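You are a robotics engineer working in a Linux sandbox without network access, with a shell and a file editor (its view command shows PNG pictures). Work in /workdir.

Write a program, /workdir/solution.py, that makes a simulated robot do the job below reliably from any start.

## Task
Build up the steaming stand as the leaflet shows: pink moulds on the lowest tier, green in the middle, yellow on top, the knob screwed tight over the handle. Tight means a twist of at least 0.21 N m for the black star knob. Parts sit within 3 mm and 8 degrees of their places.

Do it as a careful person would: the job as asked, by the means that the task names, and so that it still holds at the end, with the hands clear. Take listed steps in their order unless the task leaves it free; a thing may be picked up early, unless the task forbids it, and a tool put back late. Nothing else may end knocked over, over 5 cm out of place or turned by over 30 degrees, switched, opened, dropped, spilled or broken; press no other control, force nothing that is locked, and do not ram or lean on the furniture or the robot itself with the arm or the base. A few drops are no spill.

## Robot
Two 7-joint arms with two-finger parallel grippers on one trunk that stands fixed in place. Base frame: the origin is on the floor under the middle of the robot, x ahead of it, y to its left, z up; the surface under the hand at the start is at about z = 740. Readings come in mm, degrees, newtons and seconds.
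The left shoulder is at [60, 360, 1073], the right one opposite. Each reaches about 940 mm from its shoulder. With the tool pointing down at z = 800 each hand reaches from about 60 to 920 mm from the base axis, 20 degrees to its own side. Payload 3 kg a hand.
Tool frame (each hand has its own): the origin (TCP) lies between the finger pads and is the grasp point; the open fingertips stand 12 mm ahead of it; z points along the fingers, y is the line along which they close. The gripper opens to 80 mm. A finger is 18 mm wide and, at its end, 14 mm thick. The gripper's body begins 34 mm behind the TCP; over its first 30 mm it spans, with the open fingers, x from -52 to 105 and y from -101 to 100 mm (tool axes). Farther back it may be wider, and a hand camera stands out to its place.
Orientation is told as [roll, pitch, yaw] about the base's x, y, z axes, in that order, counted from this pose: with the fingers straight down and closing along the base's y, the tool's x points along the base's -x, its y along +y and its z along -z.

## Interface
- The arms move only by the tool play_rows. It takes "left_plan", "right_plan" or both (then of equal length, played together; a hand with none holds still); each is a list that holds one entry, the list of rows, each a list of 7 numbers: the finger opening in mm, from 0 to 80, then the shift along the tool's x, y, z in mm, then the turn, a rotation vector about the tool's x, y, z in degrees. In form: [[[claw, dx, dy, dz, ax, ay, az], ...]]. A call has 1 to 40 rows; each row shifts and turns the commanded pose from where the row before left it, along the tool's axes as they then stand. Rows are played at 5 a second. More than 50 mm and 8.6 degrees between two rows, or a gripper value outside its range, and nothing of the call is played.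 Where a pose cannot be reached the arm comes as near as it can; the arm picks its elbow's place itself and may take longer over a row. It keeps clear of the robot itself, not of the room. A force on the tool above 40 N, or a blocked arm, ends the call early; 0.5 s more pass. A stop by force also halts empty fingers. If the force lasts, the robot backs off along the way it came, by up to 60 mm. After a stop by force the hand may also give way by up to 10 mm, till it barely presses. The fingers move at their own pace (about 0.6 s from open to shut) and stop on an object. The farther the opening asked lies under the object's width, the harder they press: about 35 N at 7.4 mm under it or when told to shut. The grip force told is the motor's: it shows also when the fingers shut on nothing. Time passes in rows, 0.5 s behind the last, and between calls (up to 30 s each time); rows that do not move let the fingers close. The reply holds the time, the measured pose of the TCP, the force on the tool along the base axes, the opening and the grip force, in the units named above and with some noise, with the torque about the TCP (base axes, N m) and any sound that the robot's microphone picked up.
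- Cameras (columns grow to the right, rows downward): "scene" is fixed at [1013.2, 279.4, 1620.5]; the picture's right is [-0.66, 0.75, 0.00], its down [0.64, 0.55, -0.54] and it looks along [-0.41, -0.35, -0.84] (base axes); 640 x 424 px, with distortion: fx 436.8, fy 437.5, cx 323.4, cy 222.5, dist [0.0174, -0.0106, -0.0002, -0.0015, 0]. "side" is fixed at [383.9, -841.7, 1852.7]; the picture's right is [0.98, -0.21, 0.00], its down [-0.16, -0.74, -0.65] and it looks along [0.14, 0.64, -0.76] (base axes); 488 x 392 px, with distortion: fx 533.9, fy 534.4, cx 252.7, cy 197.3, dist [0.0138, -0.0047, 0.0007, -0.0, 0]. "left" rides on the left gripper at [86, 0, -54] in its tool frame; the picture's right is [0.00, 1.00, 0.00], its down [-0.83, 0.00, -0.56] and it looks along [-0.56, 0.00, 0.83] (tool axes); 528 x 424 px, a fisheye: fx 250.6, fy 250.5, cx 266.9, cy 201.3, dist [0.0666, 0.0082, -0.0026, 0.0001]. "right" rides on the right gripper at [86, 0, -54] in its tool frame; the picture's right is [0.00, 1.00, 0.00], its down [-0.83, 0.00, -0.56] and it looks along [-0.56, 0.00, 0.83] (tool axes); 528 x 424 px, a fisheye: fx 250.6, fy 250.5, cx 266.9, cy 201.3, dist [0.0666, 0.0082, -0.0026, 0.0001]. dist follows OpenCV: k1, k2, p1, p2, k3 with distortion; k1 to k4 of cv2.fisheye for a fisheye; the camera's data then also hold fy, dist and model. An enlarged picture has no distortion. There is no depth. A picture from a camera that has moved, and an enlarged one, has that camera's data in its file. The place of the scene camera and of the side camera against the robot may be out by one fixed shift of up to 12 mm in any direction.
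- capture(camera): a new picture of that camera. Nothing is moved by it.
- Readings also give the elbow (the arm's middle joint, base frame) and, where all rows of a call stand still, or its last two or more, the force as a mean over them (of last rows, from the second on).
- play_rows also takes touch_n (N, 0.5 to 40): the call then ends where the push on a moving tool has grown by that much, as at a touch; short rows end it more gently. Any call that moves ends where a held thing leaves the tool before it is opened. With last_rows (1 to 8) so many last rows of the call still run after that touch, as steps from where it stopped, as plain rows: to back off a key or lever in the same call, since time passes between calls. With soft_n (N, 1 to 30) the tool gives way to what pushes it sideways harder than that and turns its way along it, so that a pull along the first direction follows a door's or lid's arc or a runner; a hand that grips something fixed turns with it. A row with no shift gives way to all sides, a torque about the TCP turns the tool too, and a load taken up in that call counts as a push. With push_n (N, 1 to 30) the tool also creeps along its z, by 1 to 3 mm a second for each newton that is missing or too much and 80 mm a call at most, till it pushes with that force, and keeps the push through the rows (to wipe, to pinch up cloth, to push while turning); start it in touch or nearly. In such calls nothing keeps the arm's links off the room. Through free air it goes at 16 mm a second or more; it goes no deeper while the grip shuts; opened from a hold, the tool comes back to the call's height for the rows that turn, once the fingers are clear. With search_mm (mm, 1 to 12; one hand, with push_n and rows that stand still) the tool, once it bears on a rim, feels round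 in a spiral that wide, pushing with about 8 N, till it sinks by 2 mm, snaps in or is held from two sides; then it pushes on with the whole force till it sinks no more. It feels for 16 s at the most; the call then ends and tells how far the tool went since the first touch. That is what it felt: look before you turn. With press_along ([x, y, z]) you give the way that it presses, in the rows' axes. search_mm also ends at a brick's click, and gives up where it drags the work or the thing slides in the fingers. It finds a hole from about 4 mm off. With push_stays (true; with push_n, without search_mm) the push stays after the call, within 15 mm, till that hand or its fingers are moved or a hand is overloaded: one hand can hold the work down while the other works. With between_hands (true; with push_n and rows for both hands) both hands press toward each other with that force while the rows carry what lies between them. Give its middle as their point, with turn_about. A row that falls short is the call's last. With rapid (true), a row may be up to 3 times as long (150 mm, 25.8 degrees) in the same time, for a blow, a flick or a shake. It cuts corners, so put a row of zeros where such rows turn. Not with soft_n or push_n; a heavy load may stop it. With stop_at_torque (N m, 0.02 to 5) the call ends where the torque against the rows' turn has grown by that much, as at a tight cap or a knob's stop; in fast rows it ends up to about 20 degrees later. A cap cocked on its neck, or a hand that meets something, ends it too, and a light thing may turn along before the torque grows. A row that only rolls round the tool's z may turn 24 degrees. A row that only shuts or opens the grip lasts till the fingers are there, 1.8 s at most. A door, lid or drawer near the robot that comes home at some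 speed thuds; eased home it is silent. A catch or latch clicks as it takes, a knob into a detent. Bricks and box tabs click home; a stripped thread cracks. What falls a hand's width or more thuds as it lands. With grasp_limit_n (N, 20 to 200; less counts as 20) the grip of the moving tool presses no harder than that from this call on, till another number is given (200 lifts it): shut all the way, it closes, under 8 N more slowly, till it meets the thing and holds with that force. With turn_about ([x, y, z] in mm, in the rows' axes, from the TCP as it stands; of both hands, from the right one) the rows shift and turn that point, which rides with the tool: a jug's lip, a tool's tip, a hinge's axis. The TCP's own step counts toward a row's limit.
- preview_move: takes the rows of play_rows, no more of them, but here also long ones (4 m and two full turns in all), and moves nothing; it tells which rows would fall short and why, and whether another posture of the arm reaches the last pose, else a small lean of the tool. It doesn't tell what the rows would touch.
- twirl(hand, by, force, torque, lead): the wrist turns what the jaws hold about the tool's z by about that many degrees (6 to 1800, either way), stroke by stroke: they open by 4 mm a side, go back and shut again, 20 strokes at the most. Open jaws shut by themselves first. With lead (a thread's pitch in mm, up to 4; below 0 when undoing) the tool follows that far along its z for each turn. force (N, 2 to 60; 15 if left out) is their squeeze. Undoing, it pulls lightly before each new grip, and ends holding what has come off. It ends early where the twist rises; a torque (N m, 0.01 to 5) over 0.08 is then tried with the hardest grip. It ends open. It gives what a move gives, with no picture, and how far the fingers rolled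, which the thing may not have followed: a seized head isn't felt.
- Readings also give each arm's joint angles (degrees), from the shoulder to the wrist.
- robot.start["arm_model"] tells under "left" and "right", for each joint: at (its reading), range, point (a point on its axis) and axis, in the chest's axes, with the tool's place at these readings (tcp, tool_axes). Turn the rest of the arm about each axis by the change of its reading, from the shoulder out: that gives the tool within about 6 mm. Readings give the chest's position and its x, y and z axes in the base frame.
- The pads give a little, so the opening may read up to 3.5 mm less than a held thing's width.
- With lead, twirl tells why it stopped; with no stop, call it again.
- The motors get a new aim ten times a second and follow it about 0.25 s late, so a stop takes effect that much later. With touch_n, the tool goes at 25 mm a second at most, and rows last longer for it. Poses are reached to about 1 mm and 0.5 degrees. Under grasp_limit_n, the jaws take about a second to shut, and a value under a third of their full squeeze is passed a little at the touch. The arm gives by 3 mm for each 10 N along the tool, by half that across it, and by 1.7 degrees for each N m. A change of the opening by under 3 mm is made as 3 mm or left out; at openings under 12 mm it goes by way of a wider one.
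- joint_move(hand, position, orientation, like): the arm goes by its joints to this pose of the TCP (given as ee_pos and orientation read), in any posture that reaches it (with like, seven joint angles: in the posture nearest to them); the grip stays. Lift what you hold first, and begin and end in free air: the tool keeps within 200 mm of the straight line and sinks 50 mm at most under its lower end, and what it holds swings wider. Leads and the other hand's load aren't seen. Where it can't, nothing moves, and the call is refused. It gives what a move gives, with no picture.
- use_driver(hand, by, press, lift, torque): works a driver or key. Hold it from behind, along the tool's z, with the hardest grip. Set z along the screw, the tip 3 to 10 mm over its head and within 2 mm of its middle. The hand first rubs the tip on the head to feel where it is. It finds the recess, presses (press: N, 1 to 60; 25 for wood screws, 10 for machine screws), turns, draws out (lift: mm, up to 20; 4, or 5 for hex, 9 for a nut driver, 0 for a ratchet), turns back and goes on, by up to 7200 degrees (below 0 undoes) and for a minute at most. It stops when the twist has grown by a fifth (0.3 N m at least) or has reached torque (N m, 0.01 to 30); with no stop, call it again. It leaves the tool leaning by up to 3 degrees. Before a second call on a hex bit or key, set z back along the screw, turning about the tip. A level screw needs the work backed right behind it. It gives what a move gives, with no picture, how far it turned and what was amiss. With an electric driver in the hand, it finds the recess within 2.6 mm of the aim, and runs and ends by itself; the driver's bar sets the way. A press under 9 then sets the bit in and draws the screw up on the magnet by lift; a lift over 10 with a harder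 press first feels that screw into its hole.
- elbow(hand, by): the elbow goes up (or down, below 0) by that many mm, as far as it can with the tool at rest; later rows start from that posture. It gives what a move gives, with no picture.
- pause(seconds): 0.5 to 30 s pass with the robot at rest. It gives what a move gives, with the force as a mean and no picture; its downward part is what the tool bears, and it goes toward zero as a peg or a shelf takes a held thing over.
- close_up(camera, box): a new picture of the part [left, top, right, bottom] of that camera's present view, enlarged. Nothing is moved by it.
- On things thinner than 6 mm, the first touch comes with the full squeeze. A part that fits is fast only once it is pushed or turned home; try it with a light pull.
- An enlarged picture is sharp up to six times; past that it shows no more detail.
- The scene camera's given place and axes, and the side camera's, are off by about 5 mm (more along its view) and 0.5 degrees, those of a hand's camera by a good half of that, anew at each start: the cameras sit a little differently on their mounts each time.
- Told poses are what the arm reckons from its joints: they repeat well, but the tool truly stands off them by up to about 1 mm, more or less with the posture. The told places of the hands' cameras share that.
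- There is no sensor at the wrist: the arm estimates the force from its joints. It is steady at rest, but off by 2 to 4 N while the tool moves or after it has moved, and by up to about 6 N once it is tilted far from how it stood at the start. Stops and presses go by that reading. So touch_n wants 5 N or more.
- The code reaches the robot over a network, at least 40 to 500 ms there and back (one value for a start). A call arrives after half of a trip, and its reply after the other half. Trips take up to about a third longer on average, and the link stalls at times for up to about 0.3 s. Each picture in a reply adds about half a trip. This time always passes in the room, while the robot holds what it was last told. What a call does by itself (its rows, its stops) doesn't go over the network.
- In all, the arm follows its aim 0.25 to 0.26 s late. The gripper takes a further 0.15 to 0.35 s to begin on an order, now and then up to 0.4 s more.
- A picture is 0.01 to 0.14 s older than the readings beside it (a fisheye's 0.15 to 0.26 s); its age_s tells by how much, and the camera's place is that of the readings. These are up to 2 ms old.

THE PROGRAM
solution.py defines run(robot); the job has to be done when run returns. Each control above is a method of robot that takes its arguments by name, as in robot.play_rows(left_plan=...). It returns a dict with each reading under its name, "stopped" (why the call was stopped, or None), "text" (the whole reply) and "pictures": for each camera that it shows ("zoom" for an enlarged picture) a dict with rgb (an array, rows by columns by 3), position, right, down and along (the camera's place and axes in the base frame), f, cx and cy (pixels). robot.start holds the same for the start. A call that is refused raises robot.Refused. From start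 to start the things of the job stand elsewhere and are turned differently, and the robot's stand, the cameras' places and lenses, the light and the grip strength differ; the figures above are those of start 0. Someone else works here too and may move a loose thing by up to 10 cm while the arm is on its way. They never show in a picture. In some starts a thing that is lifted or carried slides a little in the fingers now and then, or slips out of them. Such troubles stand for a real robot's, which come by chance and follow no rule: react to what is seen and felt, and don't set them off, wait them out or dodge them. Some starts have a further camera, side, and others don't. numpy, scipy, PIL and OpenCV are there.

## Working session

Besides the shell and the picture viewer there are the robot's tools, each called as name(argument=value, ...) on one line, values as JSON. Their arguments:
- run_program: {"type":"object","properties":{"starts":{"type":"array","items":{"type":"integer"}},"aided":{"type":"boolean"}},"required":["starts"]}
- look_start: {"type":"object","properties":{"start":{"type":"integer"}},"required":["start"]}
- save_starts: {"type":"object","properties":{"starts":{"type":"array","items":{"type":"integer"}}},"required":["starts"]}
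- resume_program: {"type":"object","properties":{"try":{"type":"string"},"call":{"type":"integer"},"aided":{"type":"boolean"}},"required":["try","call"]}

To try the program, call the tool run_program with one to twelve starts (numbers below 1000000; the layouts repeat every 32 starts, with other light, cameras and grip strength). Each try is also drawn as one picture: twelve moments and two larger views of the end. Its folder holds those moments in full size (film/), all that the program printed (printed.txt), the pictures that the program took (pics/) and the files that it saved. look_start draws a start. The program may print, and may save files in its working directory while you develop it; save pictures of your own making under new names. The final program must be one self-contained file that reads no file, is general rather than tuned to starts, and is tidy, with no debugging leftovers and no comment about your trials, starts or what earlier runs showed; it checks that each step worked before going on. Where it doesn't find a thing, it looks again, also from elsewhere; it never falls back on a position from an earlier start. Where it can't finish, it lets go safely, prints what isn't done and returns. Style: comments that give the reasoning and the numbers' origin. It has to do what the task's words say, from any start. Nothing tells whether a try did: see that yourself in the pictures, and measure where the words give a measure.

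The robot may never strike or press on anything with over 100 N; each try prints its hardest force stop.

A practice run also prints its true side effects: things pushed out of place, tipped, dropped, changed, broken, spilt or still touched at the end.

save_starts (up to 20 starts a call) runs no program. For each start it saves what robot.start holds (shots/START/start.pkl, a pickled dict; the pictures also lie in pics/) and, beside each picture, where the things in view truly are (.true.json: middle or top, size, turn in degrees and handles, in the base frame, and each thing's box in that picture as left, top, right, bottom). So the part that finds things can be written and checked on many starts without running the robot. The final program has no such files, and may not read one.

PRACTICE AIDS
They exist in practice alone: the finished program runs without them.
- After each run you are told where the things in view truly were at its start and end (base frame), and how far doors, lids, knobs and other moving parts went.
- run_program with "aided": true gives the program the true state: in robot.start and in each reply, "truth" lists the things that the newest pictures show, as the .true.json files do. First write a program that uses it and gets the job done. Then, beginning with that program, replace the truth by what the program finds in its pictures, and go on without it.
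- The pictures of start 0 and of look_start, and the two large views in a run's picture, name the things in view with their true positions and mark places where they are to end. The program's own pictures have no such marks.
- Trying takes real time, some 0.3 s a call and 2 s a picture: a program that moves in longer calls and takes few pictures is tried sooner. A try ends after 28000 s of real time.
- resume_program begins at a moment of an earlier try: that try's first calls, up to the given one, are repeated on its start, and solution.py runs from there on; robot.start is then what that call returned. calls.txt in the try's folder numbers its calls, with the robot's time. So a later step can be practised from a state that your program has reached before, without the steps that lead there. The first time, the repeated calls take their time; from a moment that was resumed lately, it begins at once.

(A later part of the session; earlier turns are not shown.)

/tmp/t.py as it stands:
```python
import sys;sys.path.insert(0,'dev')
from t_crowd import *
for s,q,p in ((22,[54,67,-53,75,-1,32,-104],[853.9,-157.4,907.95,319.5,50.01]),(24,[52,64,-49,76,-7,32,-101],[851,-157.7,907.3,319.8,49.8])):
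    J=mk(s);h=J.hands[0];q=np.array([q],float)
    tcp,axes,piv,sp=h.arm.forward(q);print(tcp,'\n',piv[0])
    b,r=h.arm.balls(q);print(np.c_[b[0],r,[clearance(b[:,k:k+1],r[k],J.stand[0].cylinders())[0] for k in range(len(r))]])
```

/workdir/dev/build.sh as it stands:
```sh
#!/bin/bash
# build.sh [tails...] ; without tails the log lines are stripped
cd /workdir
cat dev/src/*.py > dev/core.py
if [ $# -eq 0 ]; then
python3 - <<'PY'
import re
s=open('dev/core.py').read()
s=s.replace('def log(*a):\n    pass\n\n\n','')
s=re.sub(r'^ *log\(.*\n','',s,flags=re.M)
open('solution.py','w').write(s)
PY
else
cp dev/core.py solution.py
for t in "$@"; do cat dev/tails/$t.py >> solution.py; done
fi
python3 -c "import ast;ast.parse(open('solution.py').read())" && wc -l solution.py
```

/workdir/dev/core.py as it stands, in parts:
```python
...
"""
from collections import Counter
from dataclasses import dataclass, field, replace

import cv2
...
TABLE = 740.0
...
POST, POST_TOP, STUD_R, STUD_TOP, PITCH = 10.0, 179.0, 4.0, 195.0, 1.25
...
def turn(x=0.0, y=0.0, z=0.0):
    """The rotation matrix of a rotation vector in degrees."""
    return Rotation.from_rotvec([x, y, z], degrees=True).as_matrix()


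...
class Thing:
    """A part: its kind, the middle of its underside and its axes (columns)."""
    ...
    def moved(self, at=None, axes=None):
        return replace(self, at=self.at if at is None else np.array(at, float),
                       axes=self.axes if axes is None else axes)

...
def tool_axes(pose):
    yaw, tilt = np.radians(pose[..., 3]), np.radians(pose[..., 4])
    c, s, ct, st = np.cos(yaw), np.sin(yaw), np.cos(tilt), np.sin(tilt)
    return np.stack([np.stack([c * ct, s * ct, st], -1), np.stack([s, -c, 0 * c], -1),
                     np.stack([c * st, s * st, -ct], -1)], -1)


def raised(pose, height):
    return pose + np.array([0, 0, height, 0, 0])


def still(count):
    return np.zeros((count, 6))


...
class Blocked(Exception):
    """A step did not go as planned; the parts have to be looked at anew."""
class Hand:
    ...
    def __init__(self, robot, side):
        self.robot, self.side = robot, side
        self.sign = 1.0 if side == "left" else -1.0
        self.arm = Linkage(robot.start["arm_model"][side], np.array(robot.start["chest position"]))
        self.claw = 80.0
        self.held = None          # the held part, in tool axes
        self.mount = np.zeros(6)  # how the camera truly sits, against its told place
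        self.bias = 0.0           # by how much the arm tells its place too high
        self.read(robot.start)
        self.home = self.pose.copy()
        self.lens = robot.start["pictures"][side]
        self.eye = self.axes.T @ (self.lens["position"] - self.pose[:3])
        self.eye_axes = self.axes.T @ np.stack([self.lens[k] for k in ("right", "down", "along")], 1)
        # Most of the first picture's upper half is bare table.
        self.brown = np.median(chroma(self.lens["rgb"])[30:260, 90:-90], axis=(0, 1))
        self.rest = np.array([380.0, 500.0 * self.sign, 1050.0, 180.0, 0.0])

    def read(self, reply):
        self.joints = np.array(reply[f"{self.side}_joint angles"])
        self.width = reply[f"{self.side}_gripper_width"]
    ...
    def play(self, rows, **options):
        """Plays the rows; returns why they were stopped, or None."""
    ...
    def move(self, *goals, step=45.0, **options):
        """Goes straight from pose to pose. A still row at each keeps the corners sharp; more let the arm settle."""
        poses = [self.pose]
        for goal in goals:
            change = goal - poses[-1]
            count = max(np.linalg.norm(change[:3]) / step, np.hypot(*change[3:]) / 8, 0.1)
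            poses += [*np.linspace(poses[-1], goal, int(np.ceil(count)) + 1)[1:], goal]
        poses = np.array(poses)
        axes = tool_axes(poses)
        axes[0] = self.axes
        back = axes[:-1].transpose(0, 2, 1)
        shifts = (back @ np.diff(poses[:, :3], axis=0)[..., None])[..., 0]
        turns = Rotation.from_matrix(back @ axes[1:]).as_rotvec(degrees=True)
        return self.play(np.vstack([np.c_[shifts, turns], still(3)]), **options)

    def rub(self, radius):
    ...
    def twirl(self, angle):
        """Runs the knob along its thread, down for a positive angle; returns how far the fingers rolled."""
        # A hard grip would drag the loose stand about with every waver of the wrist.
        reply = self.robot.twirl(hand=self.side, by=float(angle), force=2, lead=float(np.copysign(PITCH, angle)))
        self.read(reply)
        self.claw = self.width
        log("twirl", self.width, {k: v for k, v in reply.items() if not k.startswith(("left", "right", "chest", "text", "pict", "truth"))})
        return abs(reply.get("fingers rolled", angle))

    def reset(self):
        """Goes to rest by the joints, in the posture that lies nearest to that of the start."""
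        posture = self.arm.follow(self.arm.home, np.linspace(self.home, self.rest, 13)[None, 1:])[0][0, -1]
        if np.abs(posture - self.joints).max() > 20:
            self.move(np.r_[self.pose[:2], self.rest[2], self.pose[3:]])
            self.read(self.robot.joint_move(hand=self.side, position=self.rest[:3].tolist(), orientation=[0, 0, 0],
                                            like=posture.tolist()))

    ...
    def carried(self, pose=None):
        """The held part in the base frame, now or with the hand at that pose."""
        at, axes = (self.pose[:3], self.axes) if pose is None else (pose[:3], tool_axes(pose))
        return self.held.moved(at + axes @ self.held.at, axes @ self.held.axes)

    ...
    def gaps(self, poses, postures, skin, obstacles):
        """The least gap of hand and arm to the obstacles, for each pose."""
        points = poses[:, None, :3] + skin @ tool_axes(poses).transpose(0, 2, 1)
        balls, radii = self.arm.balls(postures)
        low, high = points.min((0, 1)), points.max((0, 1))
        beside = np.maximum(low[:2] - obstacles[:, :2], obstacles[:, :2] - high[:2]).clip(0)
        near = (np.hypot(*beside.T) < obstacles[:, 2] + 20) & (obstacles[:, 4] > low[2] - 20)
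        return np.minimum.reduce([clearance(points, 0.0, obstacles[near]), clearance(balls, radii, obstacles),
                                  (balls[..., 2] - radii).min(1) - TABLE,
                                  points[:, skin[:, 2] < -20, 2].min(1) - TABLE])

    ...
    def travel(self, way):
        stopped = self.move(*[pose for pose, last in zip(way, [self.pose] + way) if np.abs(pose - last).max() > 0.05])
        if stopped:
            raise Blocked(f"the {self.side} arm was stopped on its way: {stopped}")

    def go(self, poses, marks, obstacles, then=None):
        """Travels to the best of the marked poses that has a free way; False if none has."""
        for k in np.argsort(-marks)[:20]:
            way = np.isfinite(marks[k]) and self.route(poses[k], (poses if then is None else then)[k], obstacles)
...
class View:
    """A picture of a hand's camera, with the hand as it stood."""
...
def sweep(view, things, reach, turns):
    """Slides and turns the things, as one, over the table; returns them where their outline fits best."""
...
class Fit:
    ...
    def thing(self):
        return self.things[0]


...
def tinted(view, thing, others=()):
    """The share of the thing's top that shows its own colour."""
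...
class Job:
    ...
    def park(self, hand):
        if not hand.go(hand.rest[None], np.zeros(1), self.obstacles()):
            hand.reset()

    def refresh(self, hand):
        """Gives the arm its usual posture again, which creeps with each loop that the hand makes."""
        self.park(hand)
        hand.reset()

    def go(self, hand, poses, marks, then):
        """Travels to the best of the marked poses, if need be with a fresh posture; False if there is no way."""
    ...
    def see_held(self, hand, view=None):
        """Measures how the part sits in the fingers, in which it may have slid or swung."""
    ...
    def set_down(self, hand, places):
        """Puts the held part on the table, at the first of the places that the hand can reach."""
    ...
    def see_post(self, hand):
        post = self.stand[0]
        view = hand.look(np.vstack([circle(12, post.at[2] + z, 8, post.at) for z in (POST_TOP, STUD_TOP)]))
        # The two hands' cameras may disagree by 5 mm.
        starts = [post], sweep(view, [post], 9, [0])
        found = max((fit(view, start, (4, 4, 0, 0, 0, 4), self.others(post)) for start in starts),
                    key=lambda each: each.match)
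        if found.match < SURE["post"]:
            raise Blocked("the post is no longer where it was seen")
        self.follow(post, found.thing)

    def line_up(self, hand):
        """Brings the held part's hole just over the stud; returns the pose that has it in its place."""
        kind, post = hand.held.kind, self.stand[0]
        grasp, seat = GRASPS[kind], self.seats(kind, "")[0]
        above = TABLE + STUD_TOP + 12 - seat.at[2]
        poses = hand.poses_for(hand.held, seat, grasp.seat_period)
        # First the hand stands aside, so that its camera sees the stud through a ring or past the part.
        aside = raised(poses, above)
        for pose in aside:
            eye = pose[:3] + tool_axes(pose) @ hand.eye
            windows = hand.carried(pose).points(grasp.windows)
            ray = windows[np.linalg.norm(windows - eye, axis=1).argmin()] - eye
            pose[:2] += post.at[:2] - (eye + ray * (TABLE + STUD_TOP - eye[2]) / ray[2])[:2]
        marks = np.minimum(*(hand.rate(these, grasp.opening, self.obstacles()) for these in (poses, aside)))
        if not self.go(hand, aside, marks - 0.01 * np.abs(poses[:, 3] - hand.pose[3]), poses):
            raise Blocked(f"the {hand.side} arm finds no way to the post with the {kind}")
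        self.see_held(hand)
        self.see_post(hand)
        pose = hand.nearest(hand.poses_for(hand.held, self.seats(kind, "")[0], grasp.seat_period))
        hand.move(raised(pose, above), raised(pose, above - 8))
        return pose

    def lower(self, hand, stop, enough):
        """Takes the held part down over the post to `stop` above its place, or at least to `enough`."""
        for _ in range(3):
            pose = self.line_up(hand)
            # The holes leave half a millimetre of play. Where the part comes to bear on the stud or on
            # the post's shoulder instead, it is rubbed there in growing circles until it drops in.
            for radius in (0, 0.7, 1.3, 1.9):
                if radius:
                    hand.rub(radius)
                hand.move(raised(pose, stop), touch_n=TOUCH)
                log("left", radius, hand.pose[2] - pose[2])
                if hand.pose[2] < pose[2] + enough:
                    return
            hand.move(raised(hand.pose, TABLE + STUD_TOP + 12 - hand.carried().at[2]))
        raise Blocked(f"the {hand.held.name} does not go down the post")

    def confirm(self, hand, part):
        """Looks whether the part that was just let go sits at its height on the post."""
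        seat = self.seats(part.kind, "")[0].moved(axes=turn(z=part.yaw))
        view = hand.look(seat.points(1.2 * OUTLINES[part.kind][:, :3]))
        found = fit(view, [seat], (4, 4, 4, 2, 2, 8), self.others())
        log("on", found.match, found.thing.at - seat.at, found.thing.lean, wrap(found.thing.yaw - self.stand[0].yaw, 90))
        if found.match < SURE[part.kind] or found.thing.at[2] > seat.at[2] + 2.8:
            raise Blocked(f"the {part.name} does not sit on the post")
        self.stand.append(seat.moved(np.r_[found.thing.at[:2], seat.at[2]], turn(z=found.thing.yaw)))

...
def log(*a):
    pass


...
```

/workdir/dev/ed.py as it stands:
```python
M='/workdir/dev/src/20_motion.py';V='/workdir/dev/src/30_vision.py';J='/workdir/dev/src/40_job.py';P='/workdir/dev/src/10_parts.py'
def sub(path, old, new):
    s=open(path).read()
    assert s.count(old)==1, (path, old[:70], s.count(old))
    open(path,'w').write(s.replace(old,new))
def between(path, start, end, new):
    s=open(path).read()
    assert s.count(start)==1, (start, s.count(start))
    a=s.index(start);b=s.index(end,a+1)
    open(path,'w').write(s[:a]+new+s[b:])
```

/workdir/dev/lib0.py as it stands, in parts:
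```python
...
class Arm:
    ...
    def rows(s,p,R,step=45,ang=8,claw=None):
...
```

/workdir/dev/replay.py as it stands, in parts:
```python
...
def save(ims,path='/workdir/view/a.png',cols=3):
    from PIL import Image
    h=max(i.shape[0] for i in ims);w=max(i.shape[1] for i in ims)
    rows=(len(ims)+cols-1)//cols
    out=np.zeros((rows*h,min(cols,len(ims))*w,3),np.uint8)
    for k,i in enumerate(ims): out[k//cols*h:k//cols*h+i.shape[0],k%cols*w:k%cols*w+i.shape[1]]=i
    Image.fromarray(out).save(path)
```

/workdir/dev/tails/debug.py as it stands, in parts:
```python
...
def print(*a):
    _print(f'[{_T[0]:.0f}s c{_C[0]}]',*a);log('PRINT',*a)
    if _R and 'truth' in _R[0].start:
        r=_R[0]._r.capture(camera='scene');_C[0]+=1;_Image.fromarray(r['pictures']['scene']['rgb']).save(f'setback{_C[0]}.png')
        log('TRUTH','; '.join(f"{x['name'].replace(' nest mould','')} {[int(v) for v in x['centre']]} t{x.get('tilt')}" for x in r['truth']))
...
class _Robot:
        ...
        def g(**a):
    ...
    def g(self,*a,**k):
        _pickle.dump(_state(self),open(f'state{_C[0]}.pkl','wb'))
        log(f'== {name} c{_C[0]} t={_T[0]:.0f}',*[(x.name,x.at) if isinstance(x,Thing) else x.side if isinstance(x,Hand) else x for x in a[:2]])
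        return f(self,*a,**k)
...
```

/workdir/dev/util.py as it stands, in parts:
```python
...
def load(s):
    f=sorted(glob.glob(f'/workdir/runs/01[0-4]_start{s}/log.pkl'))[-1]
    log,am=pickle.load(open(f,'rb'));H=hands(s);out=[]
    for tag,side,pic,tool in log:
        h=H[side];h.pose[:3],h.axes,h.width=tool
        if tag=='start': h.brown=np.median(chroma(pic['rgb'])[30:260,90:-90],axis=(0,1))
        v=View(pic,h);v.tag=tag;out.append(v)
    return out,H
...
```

```bash
cd /workdir; sed -n 806,815p runs/051_start46/log.txt | cut -c1-200; grep -n "^SURE" -A3 dev/src/30_vision.py; sed -n '/^def sweep/,/^def solve_mount/p; /^def tinted/,/^def overlaps/p' dev/src/30_vision.py; python3 -c "
from PIL import Image
im=[Image.open(f'runs/051_start46/fit{n}.jpg').resize((500,500)) for n in (247,249)]
o=Image.new('RGB',(1000,500));[o.paste(i,(500*k,0)) for k,i in enumerate(im)];o.save('view/v2.png')"
```

```text
twirl 29.3 {'stopped': 'it has come off its thread and is still held', 'clock': 1249.2, 'fingers rolled': -540.0, 'strokes': 4}
  play c480 left 1  -> [636.2   24.6  945.56 258.3    0.  ] w 29.1 F [-1.5  0.   0.2] J [ 37  28  -8  99   4  53 106] 
  play c481 left 1  -> [636.2   24.7  945.56 258.3    0.  ] w 29.1 F [-1.5  0.   0.2] J [ 37  28  -8  99   4  53 106] 
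  play c482 left 5  -> [636.3   24.7  966.46 258.3    0.  ] w 29.1 F [-0.6 -0.2  0.6] J [ 37  27  -8  97   4  56 106] 
  play c483 left 19  -> [400.7  -80.4  813.96 195.1    0.  ] w 29.1 F [-0.5 -1.8 -1.9] J [ 46  26   6 125  -5  28  71] 
  play c484 left 6 {'touch_n': 7.0} -> [400.4  -80.   759.16 195.1    0.  ] w 29.1 F [-0.8 -1.2 -0.8] J [ 47  34   4 124  -6  23  72] 
  play c485 left 1  -> [400.4  -80.   759.26 195.1    0.  ] w 46.1 F [-0.8 -1.1 -0.7] J [ 47  34   4 124  -6  23  72] 
  play c486 left 1  -> [400.4  -80.   759.16 195.1    0.  ] w 46.1 F [-0.9 -1.1 -0.7] J [ 47  34   4 124  -6  23  72] 
  play c487 left 6  -> [400.2  -79.9  813.56 195.1    0.  ] w 46.1 F [-0.6 -0.5 -0.1] J [ 46  26   6 126  -5  28  71] 
== advance c487 t=1265
337:SURE = {"mould": 0.45, "tier": 0.58, "handle": 0.55, "knob": 0.55, "post": 0.5, "stand": 0.62}
338-
339-
340-def patches(view, material, z, radius, fill, known, count):
def sweep(view, things, reach, turns):
    """Slides and turns the things, as one, over the table; returns them where their outline fits best."""
    step, middle = 1.25, things[0].at
    points, _ = view.outline(things)
    z = np.median(points[:, 2])

    def flat(points):
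        return (view.eye + (points - view.eye) * ((z - view.eye[2]) / (points[:, 2:] - view.eye[2])))[:, :2]

    size = int(np.linalg.norm(flat(points) - middle[:2], axis=1).max() / step) + 8
    slide = int(reach / step)
    half = (size + slide) * step
    tone = sample(view.tone, view.project(level_grid(middle[:2] - half, middle[:2] + half, z, step)))
    dx, dy = np.gradient(tone, axis=(0, 1))
    # Doubled angles make an edge count the same whichever side is the brighter.
    field = np.dstack([(dx * dx - dy * dy).sum(2), (2 * dx * dy).sum(2)])
    field = cv2.GaussianBlur(field / ((dx * dx + dy * dy).sum(2, keepdims=True) + 0.04 ** 2), (0, 0), 0.8)
    best = (-np.inf, things)
    for angle in turns:
        turned = shifted(things, middle, 0, turn(z=angle))
        points, along = view.outline(turned)
        run = flat(points + along) - flat(points)
        double = 2 * np.arctan2(run[:, 1], run[:, 0])
        cells = np.round((flat(points) - middle[:2]) / step).astype(int).clip(-size, size) + size
        pattern = np.zeros((2 * size + 1, 2 * size + 1, 2), np.float32)
        np.add.at(pattern, tuple(cells.T), -np.c_[np.cos(double), np.sin(double)] / len(points))
        scores = cv2.matchTemplate(field, pattern, cv2.TM_CCORR)
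        if scores.max() > best[0]:
            cell = np.array(np.unravel_index(scores.argmax(), scores.shape))
            best = (scores.max(), shifted(turned, middle, np.r_[(cell - slide) * step, 0], np.eye(3)))
    return best[1]


@dataclass
class Fit:
    """Where the things are, which share of their outline has an edge under it, and how much of it is in sight."""
    things: list
    match: float = 0.0
    sight: float = 0.0
    pairs: tuple = ()  # the matched points in the first thing's axes, their pixels and their normals

    @property
    def thing(self):
        return self.things[0]


def fit(view, things, spread, others=(), bearing=0.0, play=0.45):
    """Moves the things, as one, onto the picture's edges.

    spread tells how far off they may be: along x, y, z and about x, y, z, with x at that bearing.
    An edge matches within a pixel or within play, by default what the parts' sizes are good to.
    """
    spread, basis, moved = np.array(spread, float) + 1e-3, turn(z=bearing), np.zeros(6)
    trials = np.random.default_rng(0).uniform(-1, 1, (2500, 6))
    trials[0] = 0
    # First a search among many trial poses, which neighbouring edges cannot lead astray; then
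    # least squares on the nearest edges.
    for share, scale in ((1, 0), (0.5, 0), (0.25, 0), (0, 3), (0, 2), (0, 1.4), (0, 1), (0, 1)):
        points, along = view.outline(things, others)
        if len(points) < 12:
            return Fit(things)
        pivot = things[0].points(OUTLINES[things[0].kind][:, :3].mean(0))
        ways = [np.tile(axis, (len(points), 1)) for axis in basis.T]
        ways += [np.radians(np.cross(axis, points - pivot)) for axis in basis.T]
        flow = np.stack([view.project(points + 0.1 * way) - view.project(points) for way in ways], -1) * 10 * spread
        reach = min(share * np.abs(flow).sum(2).max() / 1.5, 120) + 2 * scale + 2
        pixels, normals, offsets, weights = view.edges(points, along, reach)
        local = (points - things[0].at) @ things[0].axes
        gain = (flow * normals[..., None]).sum(1)
        if share:
            moves = share * gain @ trials.T
            blur = max(0.22 * moves.std(), 0.8) * 2
            ramp = np.arange(-int(2 * blur), int(2 * blur) + 1)
            padded = np.pad(weights, ((0, 0), (ramp[-1], ramp[-1])))
            near = np.max([padded[:, k:k + weights.shape[1]] * np.exp(-0.5 * (r / blur) ** 2)
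                           for k, r in enumerate(ramp)], 0)
            cells = np.round(2 * moves + weights.shape[1] // 2).astype(int).clip(0, weights.shape[1] - 1)
            scores = np.take_along_axis(near, cells, 1).mean(0) - 0.01 * ((moved + share * trials) ** 2).sum(1)
            change = share * trials[scores.argmax()]
        else:
            nearest = (weights / (1 + (offsets / scale) ** 2)).argmax(1)[:, None]
            offset, weight = (np.take_along_axis(a, nearest, 1)[:, 0] for a in (offsets, weights))
            trust = weight / (1 + (offset / scale) ** 2)
            change = np.linalg.solve(gain.T @ (trust[:, None] * gain) + 4 * np.eye(6),
                                     gain.T @ (trust * offset) - 4 * moved)
        moved += change
        change *= spread
        things = shifted(things, pivot, basis @ change[:3], turn(*basis @ change[3:]))
    pixel = np.linalg.norm(pivot - view.eye) / view.picture["f"]
    hit = (weight > 0) & (np.abs(offset) < max(1.0, play / pixel))
    return Fit(things, hit.mean(), len(points) / len(view.outline(things)[0]),
               (local[hit], (pixels + offset[:, None] * normals)[hit], normals[hit]))


def solve_mount(sightings, height):
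def tinted(view, thing, others=()):
    """The share of the thing's top that shows its own colour."""
    rim, _ = view.outline([thing], others)
    if thing.kind == "tier":
        top = thing.points(np.vstack([circle((RING_IN + RING_OUT) / 2, RING_H, 12, ring) for ring in RINGS]))
    else:
        middle = thing.points([0, 0, OUTLINES[thing.kind][0, 2]])
        top = middle + 0.7 * (rim - middle)
    top = top[view.shows(top, others)]
    cover = view.cover(thing.colour or LOOKS[thing.kind][0])
    return sample(cover, view.project(top)[None]).mean() if len(top) else 0.0


def coiled(view, mould):
    """Whether noodles show on the mould's top. Face on, their coils differ in tone by 0.4, an underside by 0.1."""
    rings = mould.points(np.stack([circle(radius, MOULD_H - 3, 36) for radius in np.arange(6, 20, 1.75)]))
    contrast = np.abs(np.diff(sample(view.tone, view.project(rings)).mean(2), axis=0)).mean()
    return contrast > 0.19 * view.facing(mould)


def find_near(view, guess, reach, others=()):
    """The part as it stands upright within reach of the guess, or None."""
    turns = LOOKS[guess.kind][-1]
    found = fit(view, sweep(view, [guess], reach, turns), (3, 3, 0, 0, 0, 5 * (len(turns) > 1)), others)
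    sure = found.sight > 0.45 and found.match > SURE[guess.kind] and tinted(view, found.thing, others) > 0.4
    if guess.kind == "mould" and view.enlarged:
        sure = sure and coiled(view, found.thing)
    return found.thing if sure else None


def seems_seated(view, mould, others):
    """Whether the mould lies in its ring, as far as this one picture shows it."""
    found = fit(view, [mould], (3, 3, 0, 0, 0, 0), others, play=0.6)
    # An empty ring has much the same outline; only the colour tells them apart.
    tint, off = tinted(view, found.thing, others), np.linalg.norm(found.thing.at - mould.at)
    log("seated", mould.colour, found.match, found.sight, tint, off)
    return found.sight < 0.45 or (found.match > SURE["mould"] and tint > 0.4 and off < 2.8)


def spot(view, kind, colour, count, known, doubtful):
    """Up to count parts of that kind and colour that lie upright on the table and are not yet known."""
    material, height, radius, fill, reach, _ = LOOKS[kind]
    found = []
    for middle in patches(view, colour or material, TABLE + height, radius, fill, known, count + 5):
        guess, closer = Thing(kind, np.r_[middle[:2], TABLE], colour=colour), view
        if len(found) == count or overlaps(guess, known + found):
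            continue
        # Unless they are enlarged, other things look much like the small parts, and so does a mould on its head.
        if kind in ("handle", "knob") or (doubtful and kind == "mould"):
            closer = view.hand.look(circle(radius + reach, middle[2], 12, middle))
        thing = find_near(closer, guess, reach, known)
        if thing and not overlaps(thing, known + found):
            found.append(thing)
    return found


def overlaps(thing, others):
```

View /workdir/view/v2.png

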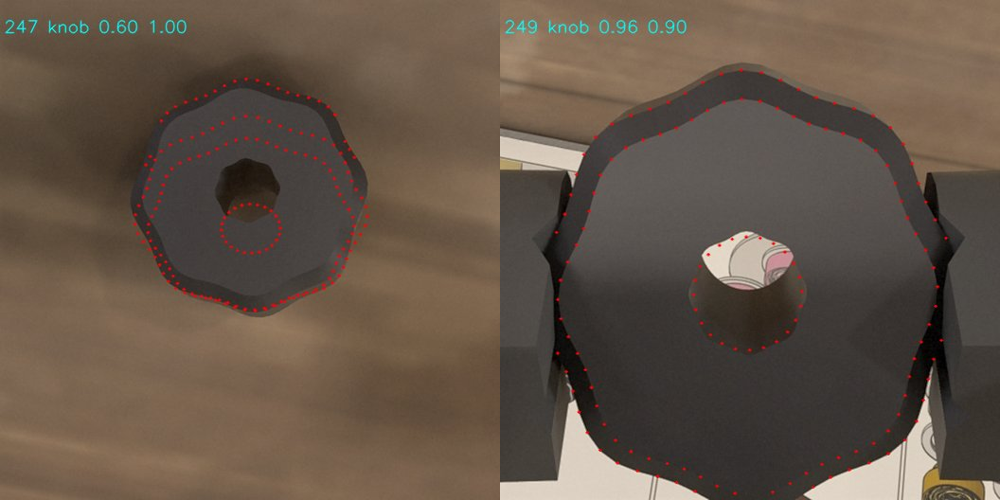

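```bash
cd /workdir; for d in runs/047_* runs/05[01]_*; do awk -v d=$d '/^  play/{p=$0} /^fit.* post /{post=$0} /^fit.* knob /{k2=k; k=$0} /== screw_down/{split(p,a,"->"); split(post,b,"at "); split(k,c,"at "); print substr(d,6), substr(a[2],1,42), "| post", substr(b[2],1,22), "| knob", substr(c[2],24,60)}' $d/log.txt; done | cut -c1-170; echo; grep -h PRED runs/05[01]_start{26,28,29,30,31,32,33,34,35,37,40,41,42,44,45,46,48}/log.txt 2>/dev/null | sed 's/.*miss \[//; s/\]//' | awk '{d=sqrt($1*$1+$2*$2+$3*$3); a=sqrt($4*$4+$5*$5); if(d>5||a>2) print d,a}' | sort -n | tail -12
```

```text
047_start22  [653.3  -20.5  946.78 150.8   -0.2 ] w 29 | post [653.12 -20.95 740.  ] | knob yaw 15.55 lean 0.48 d [ 0.13 -0.65 -0.27]
047_start24  [646.7  -27.9  946.42 175.8   -0.1 ] w 29 | post [646.09 -28.36 740.  ] | knob yaw -3.01 lean 0.34 d [-0.54 -0.53  0.42]
047_start27  [704.9  -13.1  947.02  79.5   -0.2 ] w 29 | post [705.55 -13.26 740.  ] | knob yaw -10.43 lean 0.25 d [-0.09 -0.42 -0.09]
047_start4  [694.6  -39.   947.08 269.8   -0.  ] w 29 | post [694.87 -38.29 740.  ] | knob yaw 0.89 lean 0.04 d [-0.23  0.04 -0.56]
050_start26  [701.8  -64.7  946.83 237.3    0.  ] w 28 | post [701.02 -65.5  740.  ] | knob yaw 58.15 lean 0.51 d [-0.75 -0.43 -0.42]
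050_start28  [732.8   15.   950.39 307.5    0.3 ] w 29 | post [731.99  14.83 740.  ] | knob yaw 127.14 lean 0.27 d [-0.93  0.23 -3.68]
050_start29  [709.7  -53.9  946.83 162.6    0.1 ] w 29 | post [709.32 -54.52 740.  ] | knob yaw -17.28 lean 0.33 d [ 0.19 -0.71  0.01]
050_start30  [646.8   41.1  946.88 255.7   -0.3 ] w 29 | post [646.69  41.27 740.  ] | knob yaw 31.12 lean 0.46 d [0.36 0.23 0.21]
050_start31  [718.9    4.7  946.95 129.6   -0.2 ] w 29 | post [719.08   4.86 740.  ] | knob yaw -5.6 lean 0.63 d [ 0.3   0.24 -0.13]
050_start34  [656.3   35.1  946.72 162.5    0.  ] w 29 | post [655.76  35.55 740.  ] | knob yaw -16.61 lean 0.53 d [ 0.28  0.28 -0.39]
051_start32  [656.4  -29.7  946.68 179.9   -0.1 ] w 29 | post [656.51 -29.17 740.  ] | knob yaw 0.1 lean 0.49 d [ 0.85  0.3  -0.15]
051_start33  [ 666.2  -139.2   946.96  238.8    -0.3 ] | post [ 665.92 -138.4   740. | knob yaw 104.64 lean 0.45 d [-0.56  0.61 -0.  ]
051_start35  [679.4  -14.8  946.75 198.     0.1 ] w 28 | post [679.04 -14.76 740.  ] | knob yaw 18.36 lean 0.27 d [0.44 0.11 0.36]
051_start37  [697.3   32.3  947.02 131.8   -0.3 ] w 29 | post [697.74  32.21 740.  ] | knob yaw -49.29 lean 0.65 d [ 0.51 -0.73 -0.51]
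051_start40  [723.4  -22.9  947.42 242.6    0.1 ] w 28 | post [722.52 -23.03 740.  ] | knob yaw 107.3 lean 0.25 d [-0.7  -0.32  0.16]
051_start40  [725.3  -25.2  944.18 310.5    0.2 ] w 28 | post [722.52 -23.03 740.  ] | knob yaw 40.54 lean 0.0 d [ 0.56  0.14 -0.  ]
051_start41  [711.8  -16.4  946.62 277.1    0.1 ] w 29 | post [712.41 -17.03 740.  ] | knob yaw 6.3 lean 0.45 d [ 0.44  0.17 -0.09]
051_start42  [673.4  -65.6  946.63 191.9   -0.2 ] w 29 | post [672.66 -64.88 740.  ] | knob yaw 13.07 lean 0.53 d [-0.03  0.54  0.05]
051_start42  [677.5  -65.9  947.13 225.6   -0.  ] w 29 | post [677.07 -66.89 740.  ] | knob yaw 179.85 lean 0.36 d [-0.08 -0.61 -0.46]
051_start44  [672.7  -35.   947.16 205.     0.  ] w 28 | post [672.81 -34.38 740.  ] | knob yaw 25.56 lean 0.26 d [-0.05  0.4  -0.3 ]
051_start44  [673.8  -35.6  947.22 189.9   -0.1 ] w 28 | post [673.11 -35.68 740.  ] | knob yaw 145.0 lean 0.04 d [0.19 0.05 0.09]
051_start44  [675.4  -34.4  938.96 164.8    0.  ] w 28 | post [673.11 -35.68 740.  ] | knob yaw 30.15 lean 0.0 d [ 0.41 -0.59 -0.  ]
051_start45  [680.7  -30.4  947.47 157.4    0.1 ] w 29 | post [680.51 -29.84 740.  ] | knob yaw 22.44 lean 0.26 d [0.12 0.29 0.05]
051_start46  [633.    26.3  946.81 209.8    0.  ] w 29 | post [633.04  26.84 740.  ] | knob yaw 29.07 lean 0.84 d [ 0.29  0.4  -0.17]
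051_start46  [640.6   25.4  942.26 192.83  42.2 ] w 29 | post [635.93  23.65 740.  ] | knob yaw 143.02 lean 42.25 d [7.09 1.6  6.07]
051_start48  [ 688.3  -219.    947.36  174.     -0.2 ] | post [ 688.01 -218.65  740. | knob 8] yaw 38.32 lean 0.39 d [ 0.15  0.15 -0.02]
051_start48  [ 689.6  -219.    939.16  375.3    -0.3 ] | post [ 688.01 -218.65  740. | knob  ] yaw 15.01 lean 0.0 d [0.1 0.2 0. ]
```

```bash
cd /workdir; sed -n 40,73p dev/src/30_vision.py; sed -n 326,338p dev/src/30_vision.py; sed -n '/    def outline/,/    def edges/p' dev/src/30_vision.py; cat dev/dry.sh; ls dev dev/tails; grep -n "def load" -A12 dev/*.py | head -50
```

```text
def star(radius, z):
    """The knob's lobed outline, with a lobe along x; the valleys lie 7 % deeper."""
    points = circle(radius, z, 64)
    points[:, :2] *= 0.965 + 0.035 * np.cos(np.arange(64) * 2 * np.pi * KNOB_LOBES / 64)[:, None]
    return points


def outlines():
    # A ring is so thin that its upper and lower edges blur together where its wall is in sight.
    ring = np.vstack([loop(circle(RING_OUT, RING_H, 48, RINGS[0]), AWAY),
                      loop(circle(RING_IN, RING_H, 48, RINGS[0]), AWAY, hollow=True)])
    # The bar's edges are rounded, so that its outline runs 2 mm inside its faces.
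    bar = [line((16, y, z), (51, y, z), 12, (0, np.sign(y), 0), shows) for y in (-HANDLE_W / 2, HANDLE_W / 2)
           for z, shows in ((HANDLE_H - 2, AWAY), (2, FACING))]
    bar += [line((HANDLE_L / 2, -6, z), (HANDLE_L / 2, 6, z), 8, (1, 0, 0), shows)
            for z, shows in ((HANDLE_H - 2, AWAY), (2, FACING))]
    # Where the rounding begins, a second edge shows, which must not be taken for the bar's end.
    bar.append(line((HANDLE_L / 2 - 2.4, -6, HANDLE_H - 0.4), (HANDLE_L / 2 - 2.4, 6, HANDLE_H - 0.4), 8))
    return {
        "mould": np.vstack([loop(circle(MOULD_R, MOULD_H, 72), AWAY), wall(MOULD_R, MOULD_FOOT + 1, MOULD_H, 7),
                            loop(circle(MOULD_R, MOULD_FOOT + 1, 72), FACING)]),  # above a 1 mm chamfer
        "tier": np.vstack([around(ring[np.hypot(*ring[:, :2].T) > 27], 4), square(HOLE, HUB_H, 6),
                           loop(circle(HUB_R, HUB_H - 1, 24), AWAY)]),
        "post": np.vstack([loop(circle(STUD_R - 0.9, STUD_TOP, 32), ALWAYS), square(POST, POST_TOP, 8),
                           loop(circle(STUD_R, STUD_TOP - 1, 32), AWAY)]),
        "handle": np.vstack([around(np.vstack(bar), 2), square(HOLE - 0.3, HANDLE_H, 6),
                             loop(circle(HANDLE_R, HANDLE_H, 24), ALWAYS)]),
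        "knob": np.vstack([loop(star(KNOB_R - 2, KNOB_H), ALWAYS), loop(star(KNOB_R, KNOB_H - 2.2), ALWAYS),
                           loop(star(KNOB_R, KNOB_COLLAR), FACING), loop(circle(STUD_R, KNOB_H, 24), ALWAYS)]),
    }


OUTLINES = outlines()



# How each part is searched for: its material, the height and radius of its patch of colour, how
# much of that patch it fills at least, how far it may lie from the patch's middle, and its turns.
LOOKS = {
    "mould": (None, 20, 24, 0.55, 12, [0]),
    "tier": ("grey", 3, 76, 0.16, 36, range(0, 90, 4)),
    "handle": ("wood", 12, 48, 0.08, 30, range(0, 180, 5)),
    "knob": ("grey", 18, 13, 0.45, 10, range(0, 45, 9)),
}
# The least share of a part's outline that must match. The true part gives 0.7 or more.
SURE = {"mould": 0.45, "tier": 0.58, "handle": 0.55, "knob": 0.55, "post": 0.5, "stand": 0.62}

    def outline(self, things, others=None):
        """The things' edges that show from here: points and directions. With others, hidden ones are left out."""
        rows = [np.c_[t.points(o[:, :3]), o[:, 3:6] @ t.axes.T, o[:, 6:9] @ t.axes.T, o[:, 9]]
                for t in things for o in [OUTLINES[t.kind]]]
        rows = np.vstack(rows)
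        rays = self.eye - rows[:, :3]
        rays /= np.linalg.norm(rays, axis=1, keepdims=True)
        facing = (rays * rows[:, 6:9]).sum(1)
        # Of the 60 upright lines round a wall, those within half a step of its outline are taken.
        grazing = abs(facing) < 0.053 * np.linalg.norm(np.cross(rays, rows[:, 3:6]), axis=1)
        rows = rows[np.choose(rows[:, 9].astype(int), [True, facing < 0.04, facing > 0.1, grazing])]
        if others is not None:
            # The cylinders that stand for a handle or a knob are too coarse to tell what they hide of it.
            rows = rows[self.shows(rows[:, :3], [*others, *(t for t in things if t.kind not in ("handle", "knob"))])]
        return rows[:, :3], rows[:, 3:6]

    def edges(self, points, along, reach):
#!/bin/bash
cd /workdir; export OMP_NUM_THREADS=1 OPENBLAS_NUM_THREADS=1
python3 dev/fake.py $1 $(seq 0 2 31) > /tmp/d0.txt 2>&1 & python3 dev/fake.py $1 $(seq 1 2 31) > /tmp/d1.txt 2>&1; wait; cat /tmp/d0.txt /tmp/d1.txt | sort -n | cut -c1-330
dev:
ba.py
ba2.pkl
ba2.py
bak
build.sh
core.py
det.pkl
dims.py
dry.sh
ed.py
ev.sh
fake.py
fake2.py
hand.py
jolts.py
kin.py
knobs.pkl
knobs.py
lib0.py
lint.py
meas.py
meas2.py
mj
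mont.py
mounts.pkl
replay.py
sheet.py
src
t_arm.py
t_askew.py
t_cal.py
t_col.py
t_cov.py
t_creep.py
t_crowd.py
t_det.py
t_gain.py
t_inspect.py
t_mask.py
t_mould.py
t_plan.py
t_seated.py
t_shapes.py
t_stand.py
t_tex.py
tails
util.py

dev/tails:
debug.py
exp.py
gather.py
rec.py
t2.py
t3.py
t4.py
t6.py
t7.py
t8.py
dev/hand.py:19:    def load(n):
dev/hand.py-20-        p=json.load(open(d+'pics/'+n+'.json'));p['rgb']=np.array(Image.open(d+'pics/'+n+'.png').convert('RGB'));return p
dev/hand.py-21-    import glob
dev/hand.py-22-    zs=sorted(f.split('/')[-1][:-4] for f in glob.glob(d+'pics/*zoom.png'));print(zs)
dev/hand.py-23-    r,z=pickle.load(open(d+'h1.pkl','rb'));R=ori2R(r['right_orientation']);p=np.array(r['right_ee_pos'])
dev/hand.py-24-    a=ortho(load(zs[0]),p,R[:,0],R[:,2],(-130,130),(-260,30),3)
dev/hand.py-25-    r,z=pickle.load(open(d+'h3.pkl','rb'));R=ori2R(r['right_orientation']);p=np.array(r['right_ee_pos'])
dev/hand.py-26-    b=ortho(load(zs[-2]),p,R[:,1],R[:,2],(-130,130),(-260,30),3)
dev/hand.py-27-    Image.fromarray(np.hstack([a,b])).save('view/a.png')
--
dev/t_shapes.py:7:def loadS(p):
dev/t_shapes.py-8-    D=pickle.load(open(p,'rb'));V=[]
dev/t_shapes.py-9-    for pic,tool in D['views']:
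dev/t_shapes.py-10-        h=H();h.side,h.mount,h.bias,h.brown=D['hand'];h.pose=np.r_[tool[0],0,0];h.axes=tool[1];h.width=tool[2]
dev/t_shapes.py-11-        V.append(View(pic,h))
dev/t_shapes.py-12-    return D,Shapes(V,D['middle'],D['reach'])
dev/t_shapes.py-13-def coil(view,mould):
dev/t_shapes.py-14-    rings = mould.points(np.stack([circle(radius, MOULD_H - 3, 36) for radius in np.arange(6, 20, 1.75)]))
dev/t_shapes.py-15-    return np.abs(np.diff(sample(view.tone, view.project(rings)).mean(2), axis=0)).mean()
dev/t_shapes.py-16-if __name__=='__main__':
dev/t_shapes.py-17-  for p in sorted(glob.glob('/workdir/runs/04[56]*/shapes*.pkl')):
dev/t_shapes.py-18-    D,S=loadS(p)
dev/t_shapes.py-19-    if D['reach']<100: continue
--
dev/util.py:20:def load(s):
dev/util.py-21-    f=sorted(glob.glob(f'/workdir/runs/01[0-4]_start{s}/log.pkl'))[-1]
dev/util.py-22-    log,am=pickle.load(open(f,'rb'));H=hands(s);out=[]
dev/util.py-23-    for tag,side,pic,tool in log:
dev/util.py-24-        h=H[side];h.pose[:3],h.axes,h.width=tool
dev/util.py-25-        if tag=='start': h.brown=np.median(chroma(pic['rgb'])[30:260,90:-90],axis=(0,1))
dev/util.py-26-        v=View(pic,h);v.tag=tag;out.append(v)
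dev/util.py-27-    return out,H
dev/util.py-28-def draw(v,P,s=2,col=(255,0,0),im=None,gamma=0.75):
dev/util.py-29-    if im is None:
dev/util.py-30-        im=cv2.resize(v.rgb,None,fx=s,fy=s,interpolation=cv2.INTER_CUBIC);im=(255*(im/255.)**gamma).astype(np.uint8)
dev/util.py-31-    if len(P):
dev/util.py-32-      for u,w in v.project(np.array(P)):
```

```bash
cd /workdir/dev; python3 - <<'EOF'
from ed import *
# the other arm as an obstacle
sub(M,'''        self.rest = np.array([380.0, 500.0 * self.sign, 1050.0, 180.0, 0.0])
''','''        self.rest = np.array([380.0, 500.0 * self.sign, 1050.0, 180.0, 0.0])
        # The other arm's resting hand and its shoulder, as cylinders with 50 mm to spare.
        self.other_arm = np.array([[x, -y * self.sign, 150, TABLE, 2000] for x, y in ((370, 500), (60, 360))])
''')
sub(M,'''        points = poses[:, None, :3] + skin @ tool_axes(poses).transpose(0, 2, 1)
        balls, radii = self.arm.balls(postures)
''','''        points = poses[:, None, :3] + skin @ tool_axes(poses).transpose(0, 2, 1)
        (balls, radii), obstacles = self.arm.balls(postures), np.vstack([obstacles, self.other_arm])
''')
sub(M,'''        if stopped:
            raise Blocked(f"the {self.side} arm was stopped on its way: {stopped}")
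''','''        if stopped:
            raise Blocked(f"the {self.side} arm was stopped on its way: {stopped}")
        # Where the robot's own body is in the way, the arm holds back without a stop.
        if np.linalg.norm(self.pose[:3] - way[-1][:3]) > 10:
            raise Blocked(f"the {self.side} arm falls short of its goal")
''')
sub(M,'''        turns = Rotation.from_matrix(back @ axes[1:]).as_rotvec(degrees=True)
        return self.play(np.vstack([np.c_[shifts, turns], still(3)]), **options)
''','''        rows = np.c_[shifts, Rotation.from_matrix(back @ axes[1:]).as_rotvec(degrees=True)]
        # The first row also levels a hand that has been left askew, which may take more than one.
        parts = int(np.linalg.norm(rows[:1, 3:]) / 8.5) + 1
        return self.play(np.vstack([*parts * [rows[:1] / parts], rows[1:], still(3)]), **options)
''')
sub(M,'''        return abs(reply.get("fingers rolled", angle))
''','''        if self.width < 10:
            self.claw = 0
            raise Blocked("the knob is no longer between the fingers")
        return abs(reply.get("fingers rolled", angle))
''')
sub(J,'''        self.park(hand)
        hand.reset()

    def go(''','''        with suppress(Blocked):
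            self.park(hand)
        hand.reset()

    def go(''')
sub(P,'''from collections import Counter
''','''from collections import Counter
from contextlib import suppress
''')
# the knob
sub(J,'''        self.see_held(hand)
        self.see_post(hand)
''','''        self.see_held(hand)
        if kind == "knob" and hand.carried().lean > 4:  # put down upright, it can be taken anew
            raise Blocked("the knob sits askew in the fingers")
        self.see_post(hand)
''')
sub(J,'''        found = fit(view, [seat], (4, 4, 4, 2, 2, 8), self.others())
''','''        # The knob's lobes may stand anyhow after the screwing.
        starts = [seat.moved(axes=turn(z=part.yaw + angle)) for angle in ((0, 15, 30) if part.kind == "knob" else (0,))]
        found = best_of(fit(view, [start], (4, 4, 4, 2, 2, 8), self.others()) for start in starts)
''')
sub(J,'''        found = max((fit(view, start, (4, 4, 0, 0, 0, 4), self.others(post)) for start in starts),
                    key=lambda each: each.match)
''','''        found = best_of(fit(view, start, (4, 4, 0, 0, 0, 4), self.others(post)) for start in starts)
''')
sub(V,'''def fit(view, things, spread''','''def best_of(fits):
    return max(fits, key=lambda each: each.match)


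def fit(view, things, spread''')
sub(J,'''            hand.move(raised(hand.pose, TABLE + STUD_TOP + 12 - hand.carried().at[2]))
        self.set_down(''','''            hand.move(raised(hand.pose, TABLE + STUD_TOP + 12 - hand.carried().at[2]))
        if thing.kind == "knob":  # it stands on a narrow collar, and topples unless it is set down squarely
            self.see_held(hand)
        self.set_down(''')
EOF
./build.sh debug
cat > t_knob.py <<'EOF'
import sys,pickle,re,glob
sys.path.insert(0,'/workdir/dev')
from core import *
np.set_printoptions(suppress=True,precision=2,linewidth=170)
class H: pass
def loadF(p):
    pic,tool,side,mount,bias,brown,things,spread,others,bearing=pickle.load(open(p,'rb'))
    h=H();h.side,h.mount,h.bias,h.brown=side,mount,bias,brown;h.pose=np.r_[tool[0],0,0];h.axes=tool[1];h.width=tool[2]
    return View(pic,h),[Thing(*t) for t in things],spread,[Thing(*t) for t in others]
if __name__=='__main__':
  for d in sorted(glob.glob('/workdir/runs/05[01]*')):
    L=open(d+'/log.txt').read().split('\n')
    for k,l in enumerate(L):
        if l.startswith('on ') and ' knob ' in L[k-1]:
            n=int(L[k-1].split()[1]);v,(seat,),sp,others=loadF(f'{d}/fit{n:03d}.pkl')
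            F=[fit(v,[seat.moved(axes=turn(z=seat.yaw+a))],sp,others) for a in (0,15,30)]
            print(d[-11:],[(round(float(f.match),2),round(float(f.thing.at[2]-seat.at[2]),1)) for f in F])
EOF
python3 t_knob.py
```

```text
2079 solution.py
050_start26 [(0.99, -0.1), (0.99, -0.1), (0.72, 2.9)]
050_start28 [(0.99, 0.0), (0.72, 3.2), (0.99, 0.0)]
050_start29 [(0.98, 0.2), (0.97, 0.1), (0.98, 0.2)]
050_start30 [(0.94, -0.1), (0.94, -0.1), (0.66, -0.4)]
050_start31 [(0.74, 2.1), (0.95, -0.1), (0.96, -0.1)]
050_start34 [(0.91, 0.5), (0.97, -0.2), (0.98, -0.2)]
051_start32 [(0.98, -0.3), (0.98, -0.3), (0.96, -0.3)]
051_start33 [(0.95, 0.1), (0.94, 0.1), (0.77, 2.9)]
051_start35 [(0.96, 0.1), (0.95, 0.1), (0.69, 0.2)]
051_start37 [(0.98, -0.5), (0.99, -0.5), (0.98, -0.5)]
051_start40 [(0.68, 3.7), (0.99, 0.0), (0.99, 0.0)]
051_start40 [(0.98, -0.0), (0.99, -0.0), (0.98, -0.0)]
051_start41 [(0.98, -0.3), (0.98, -0.3), (0.72, 2.5)]
051_start42 [(0.99, 0.2), (0.99, 0.2), (0.79, 2.8)]
051_start42 [(0.97, 0.4), (0.96, 0.4), (0.96, 0.4)]
051_start44 [(0.97, -0.2), (0.98, -0.2), (0.86, 1.5)]
051_start44 [(0.64, 4.7), (0.98, 0.3), (0.98, 0.3)]
051_start44 [(0.98, -0.0), (0.98, -0.0), (0.98, -0.0)]
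051_start45 [(0.97, 0.0), (0.97, 0.0), (0.59, 5.0)]
051_start46 [(0.97, -0.0), (0.97, -0.0), (0.81, 1.7)]
051_start48 [(0.73, 3.9), (0.98, 0.2), (0.98, 0.2)]
051_start48 [(0.94, 0.2), (0.89, 0.2), (0.93, 0.2)]
```

```bash
cd /workdir/dev; cat > /tmp/k2.py <<'EOF'
import sys,time; sys.path.insert(0,'/workdir/dev')
from t_knob import *
v,(g,),sp,others=loadF('/workdir/runs/051_start46/fit247.pkl')
print(g.at,v.eye)
def toppled(at,b,ph): 
    ax=turn(z=b)@turn(y=42)@turn(z=ph)
    return Thing('knob',np.r_[at[:2],TABLE+5]-np.r_[13*ax[:2,2],0],ax)
for ph in (0,22.5):
  for b in range(0,360,30):
    t=time.time()
    f=fit(v,sweep(v,[toppled(g.at,b,ph)],12,[-10,0,10]),(3,3,2,5,5,8),others)
    a=f.thing.axes[:,2]
    print(ph,b,round(f.match,2),f.thing.at,round(f.thing.lean,1),round(np.degrees(np.arctan2(a[1],a[0]))),round(tinted(v,f.thing,others),2),round(time.time()-t,2))
EOF
python3 /tmp/k2.py; grep -h "knob 1 m" /workdir/runs/05[01]*/log.txt | grep " 740\. " | awk '{print $7}' | sort -n | awk '{b=int($1*10); c[b]++} END{for(i=0;i<=10;i++) printf "%d:%d ", i, c[i]; print ""}'
```

```text
[388.75 -82.5  740.  ] [ 318.62 -102.28  869.7 ]
0 0 0.53 [388.36 -88.78 746.94] 44.1 0 0.54 0.06
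0 30 0.52 [371.96 -89.94 745.17] 42.7 23 0.75 0.05
0 60 0.51 [382.4  -96.01 745.7 ] 41.6 70 0.86 0.05
0 90 0.5 [ 386.41 -101.74  746.39] 43.1 104 0.71 0.05
0 120 0.64 [391.89 -93.06 746.28] 38.1 136 0.86 0.05
0 150 0.62 [395.55 -88.2  745.44] 39.0 164 0.86 0.05
0 180 0.99 [396.76 -80.33 745.38] 42.5 -160 0.84 0.05
0 210 0.99 [396.74 -80.3  745.39] 42.5 -160 0.84 0.04
0 240 0.65 [392.97 -77.07 744.7 ] 37.9 -138 0.86 0.05
0 270 0.52 [389.73 -76.94 745.34] 40.2 -105 0.93 0.05
0 300 0.54 [387.01 -76.07 743.71] 40.6 -71 0.92 0.05
0 330 0.45 [384.23 -79.99 744.71] 39.4 -39 0.96 0.04
22.5 0 0.55 [389.   -87.32 744.54] 40.6 -1 0.68 0.05
22.5 30 0.46 [374.93 -92.87 744.17] 41.4 31 0.77 0.05
22.5 60 0.49 [383.76 -96.06 744.26] 40.4 79 0.84 0.05
22.5 90 0.55 [ 385.37 -100.01  745.55] 44.1 102 0.73 0.05
22.5 120 0.6 [394.08 -94.36 744.18] 40.6 137 0.84 0.05
22.5 150 0.98 [396.75 -81.02 744.92] 41.1 -163 0.84 0.05
22.5 180 0.99 [396.79 -80.47 745.3 ] 42.3 -160 0.84 0.04
22.5 210 0.97 [396.64 -80.1  745.34] 42.3 -158 0.84 0.05
22.5 240 0.73 [393.47 -76.3  744.01] 38.5 -135 0.86 0.05
22.5 270 0.56 [388.6  -77.17 744.95] 37.7 -85 0.92 0.05
22.5 300 0.59 [387.46 -76.1  744.37] 40.1 -78 0.92 0.05
22.5 330 0.51 [377.27 -76.37 745.06] 41.6 -41 0.85 0.05
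0:7 1:41 2:17 3:0 4:0 5:0 6:1 7:0 8:3 9:31 10:3 
```

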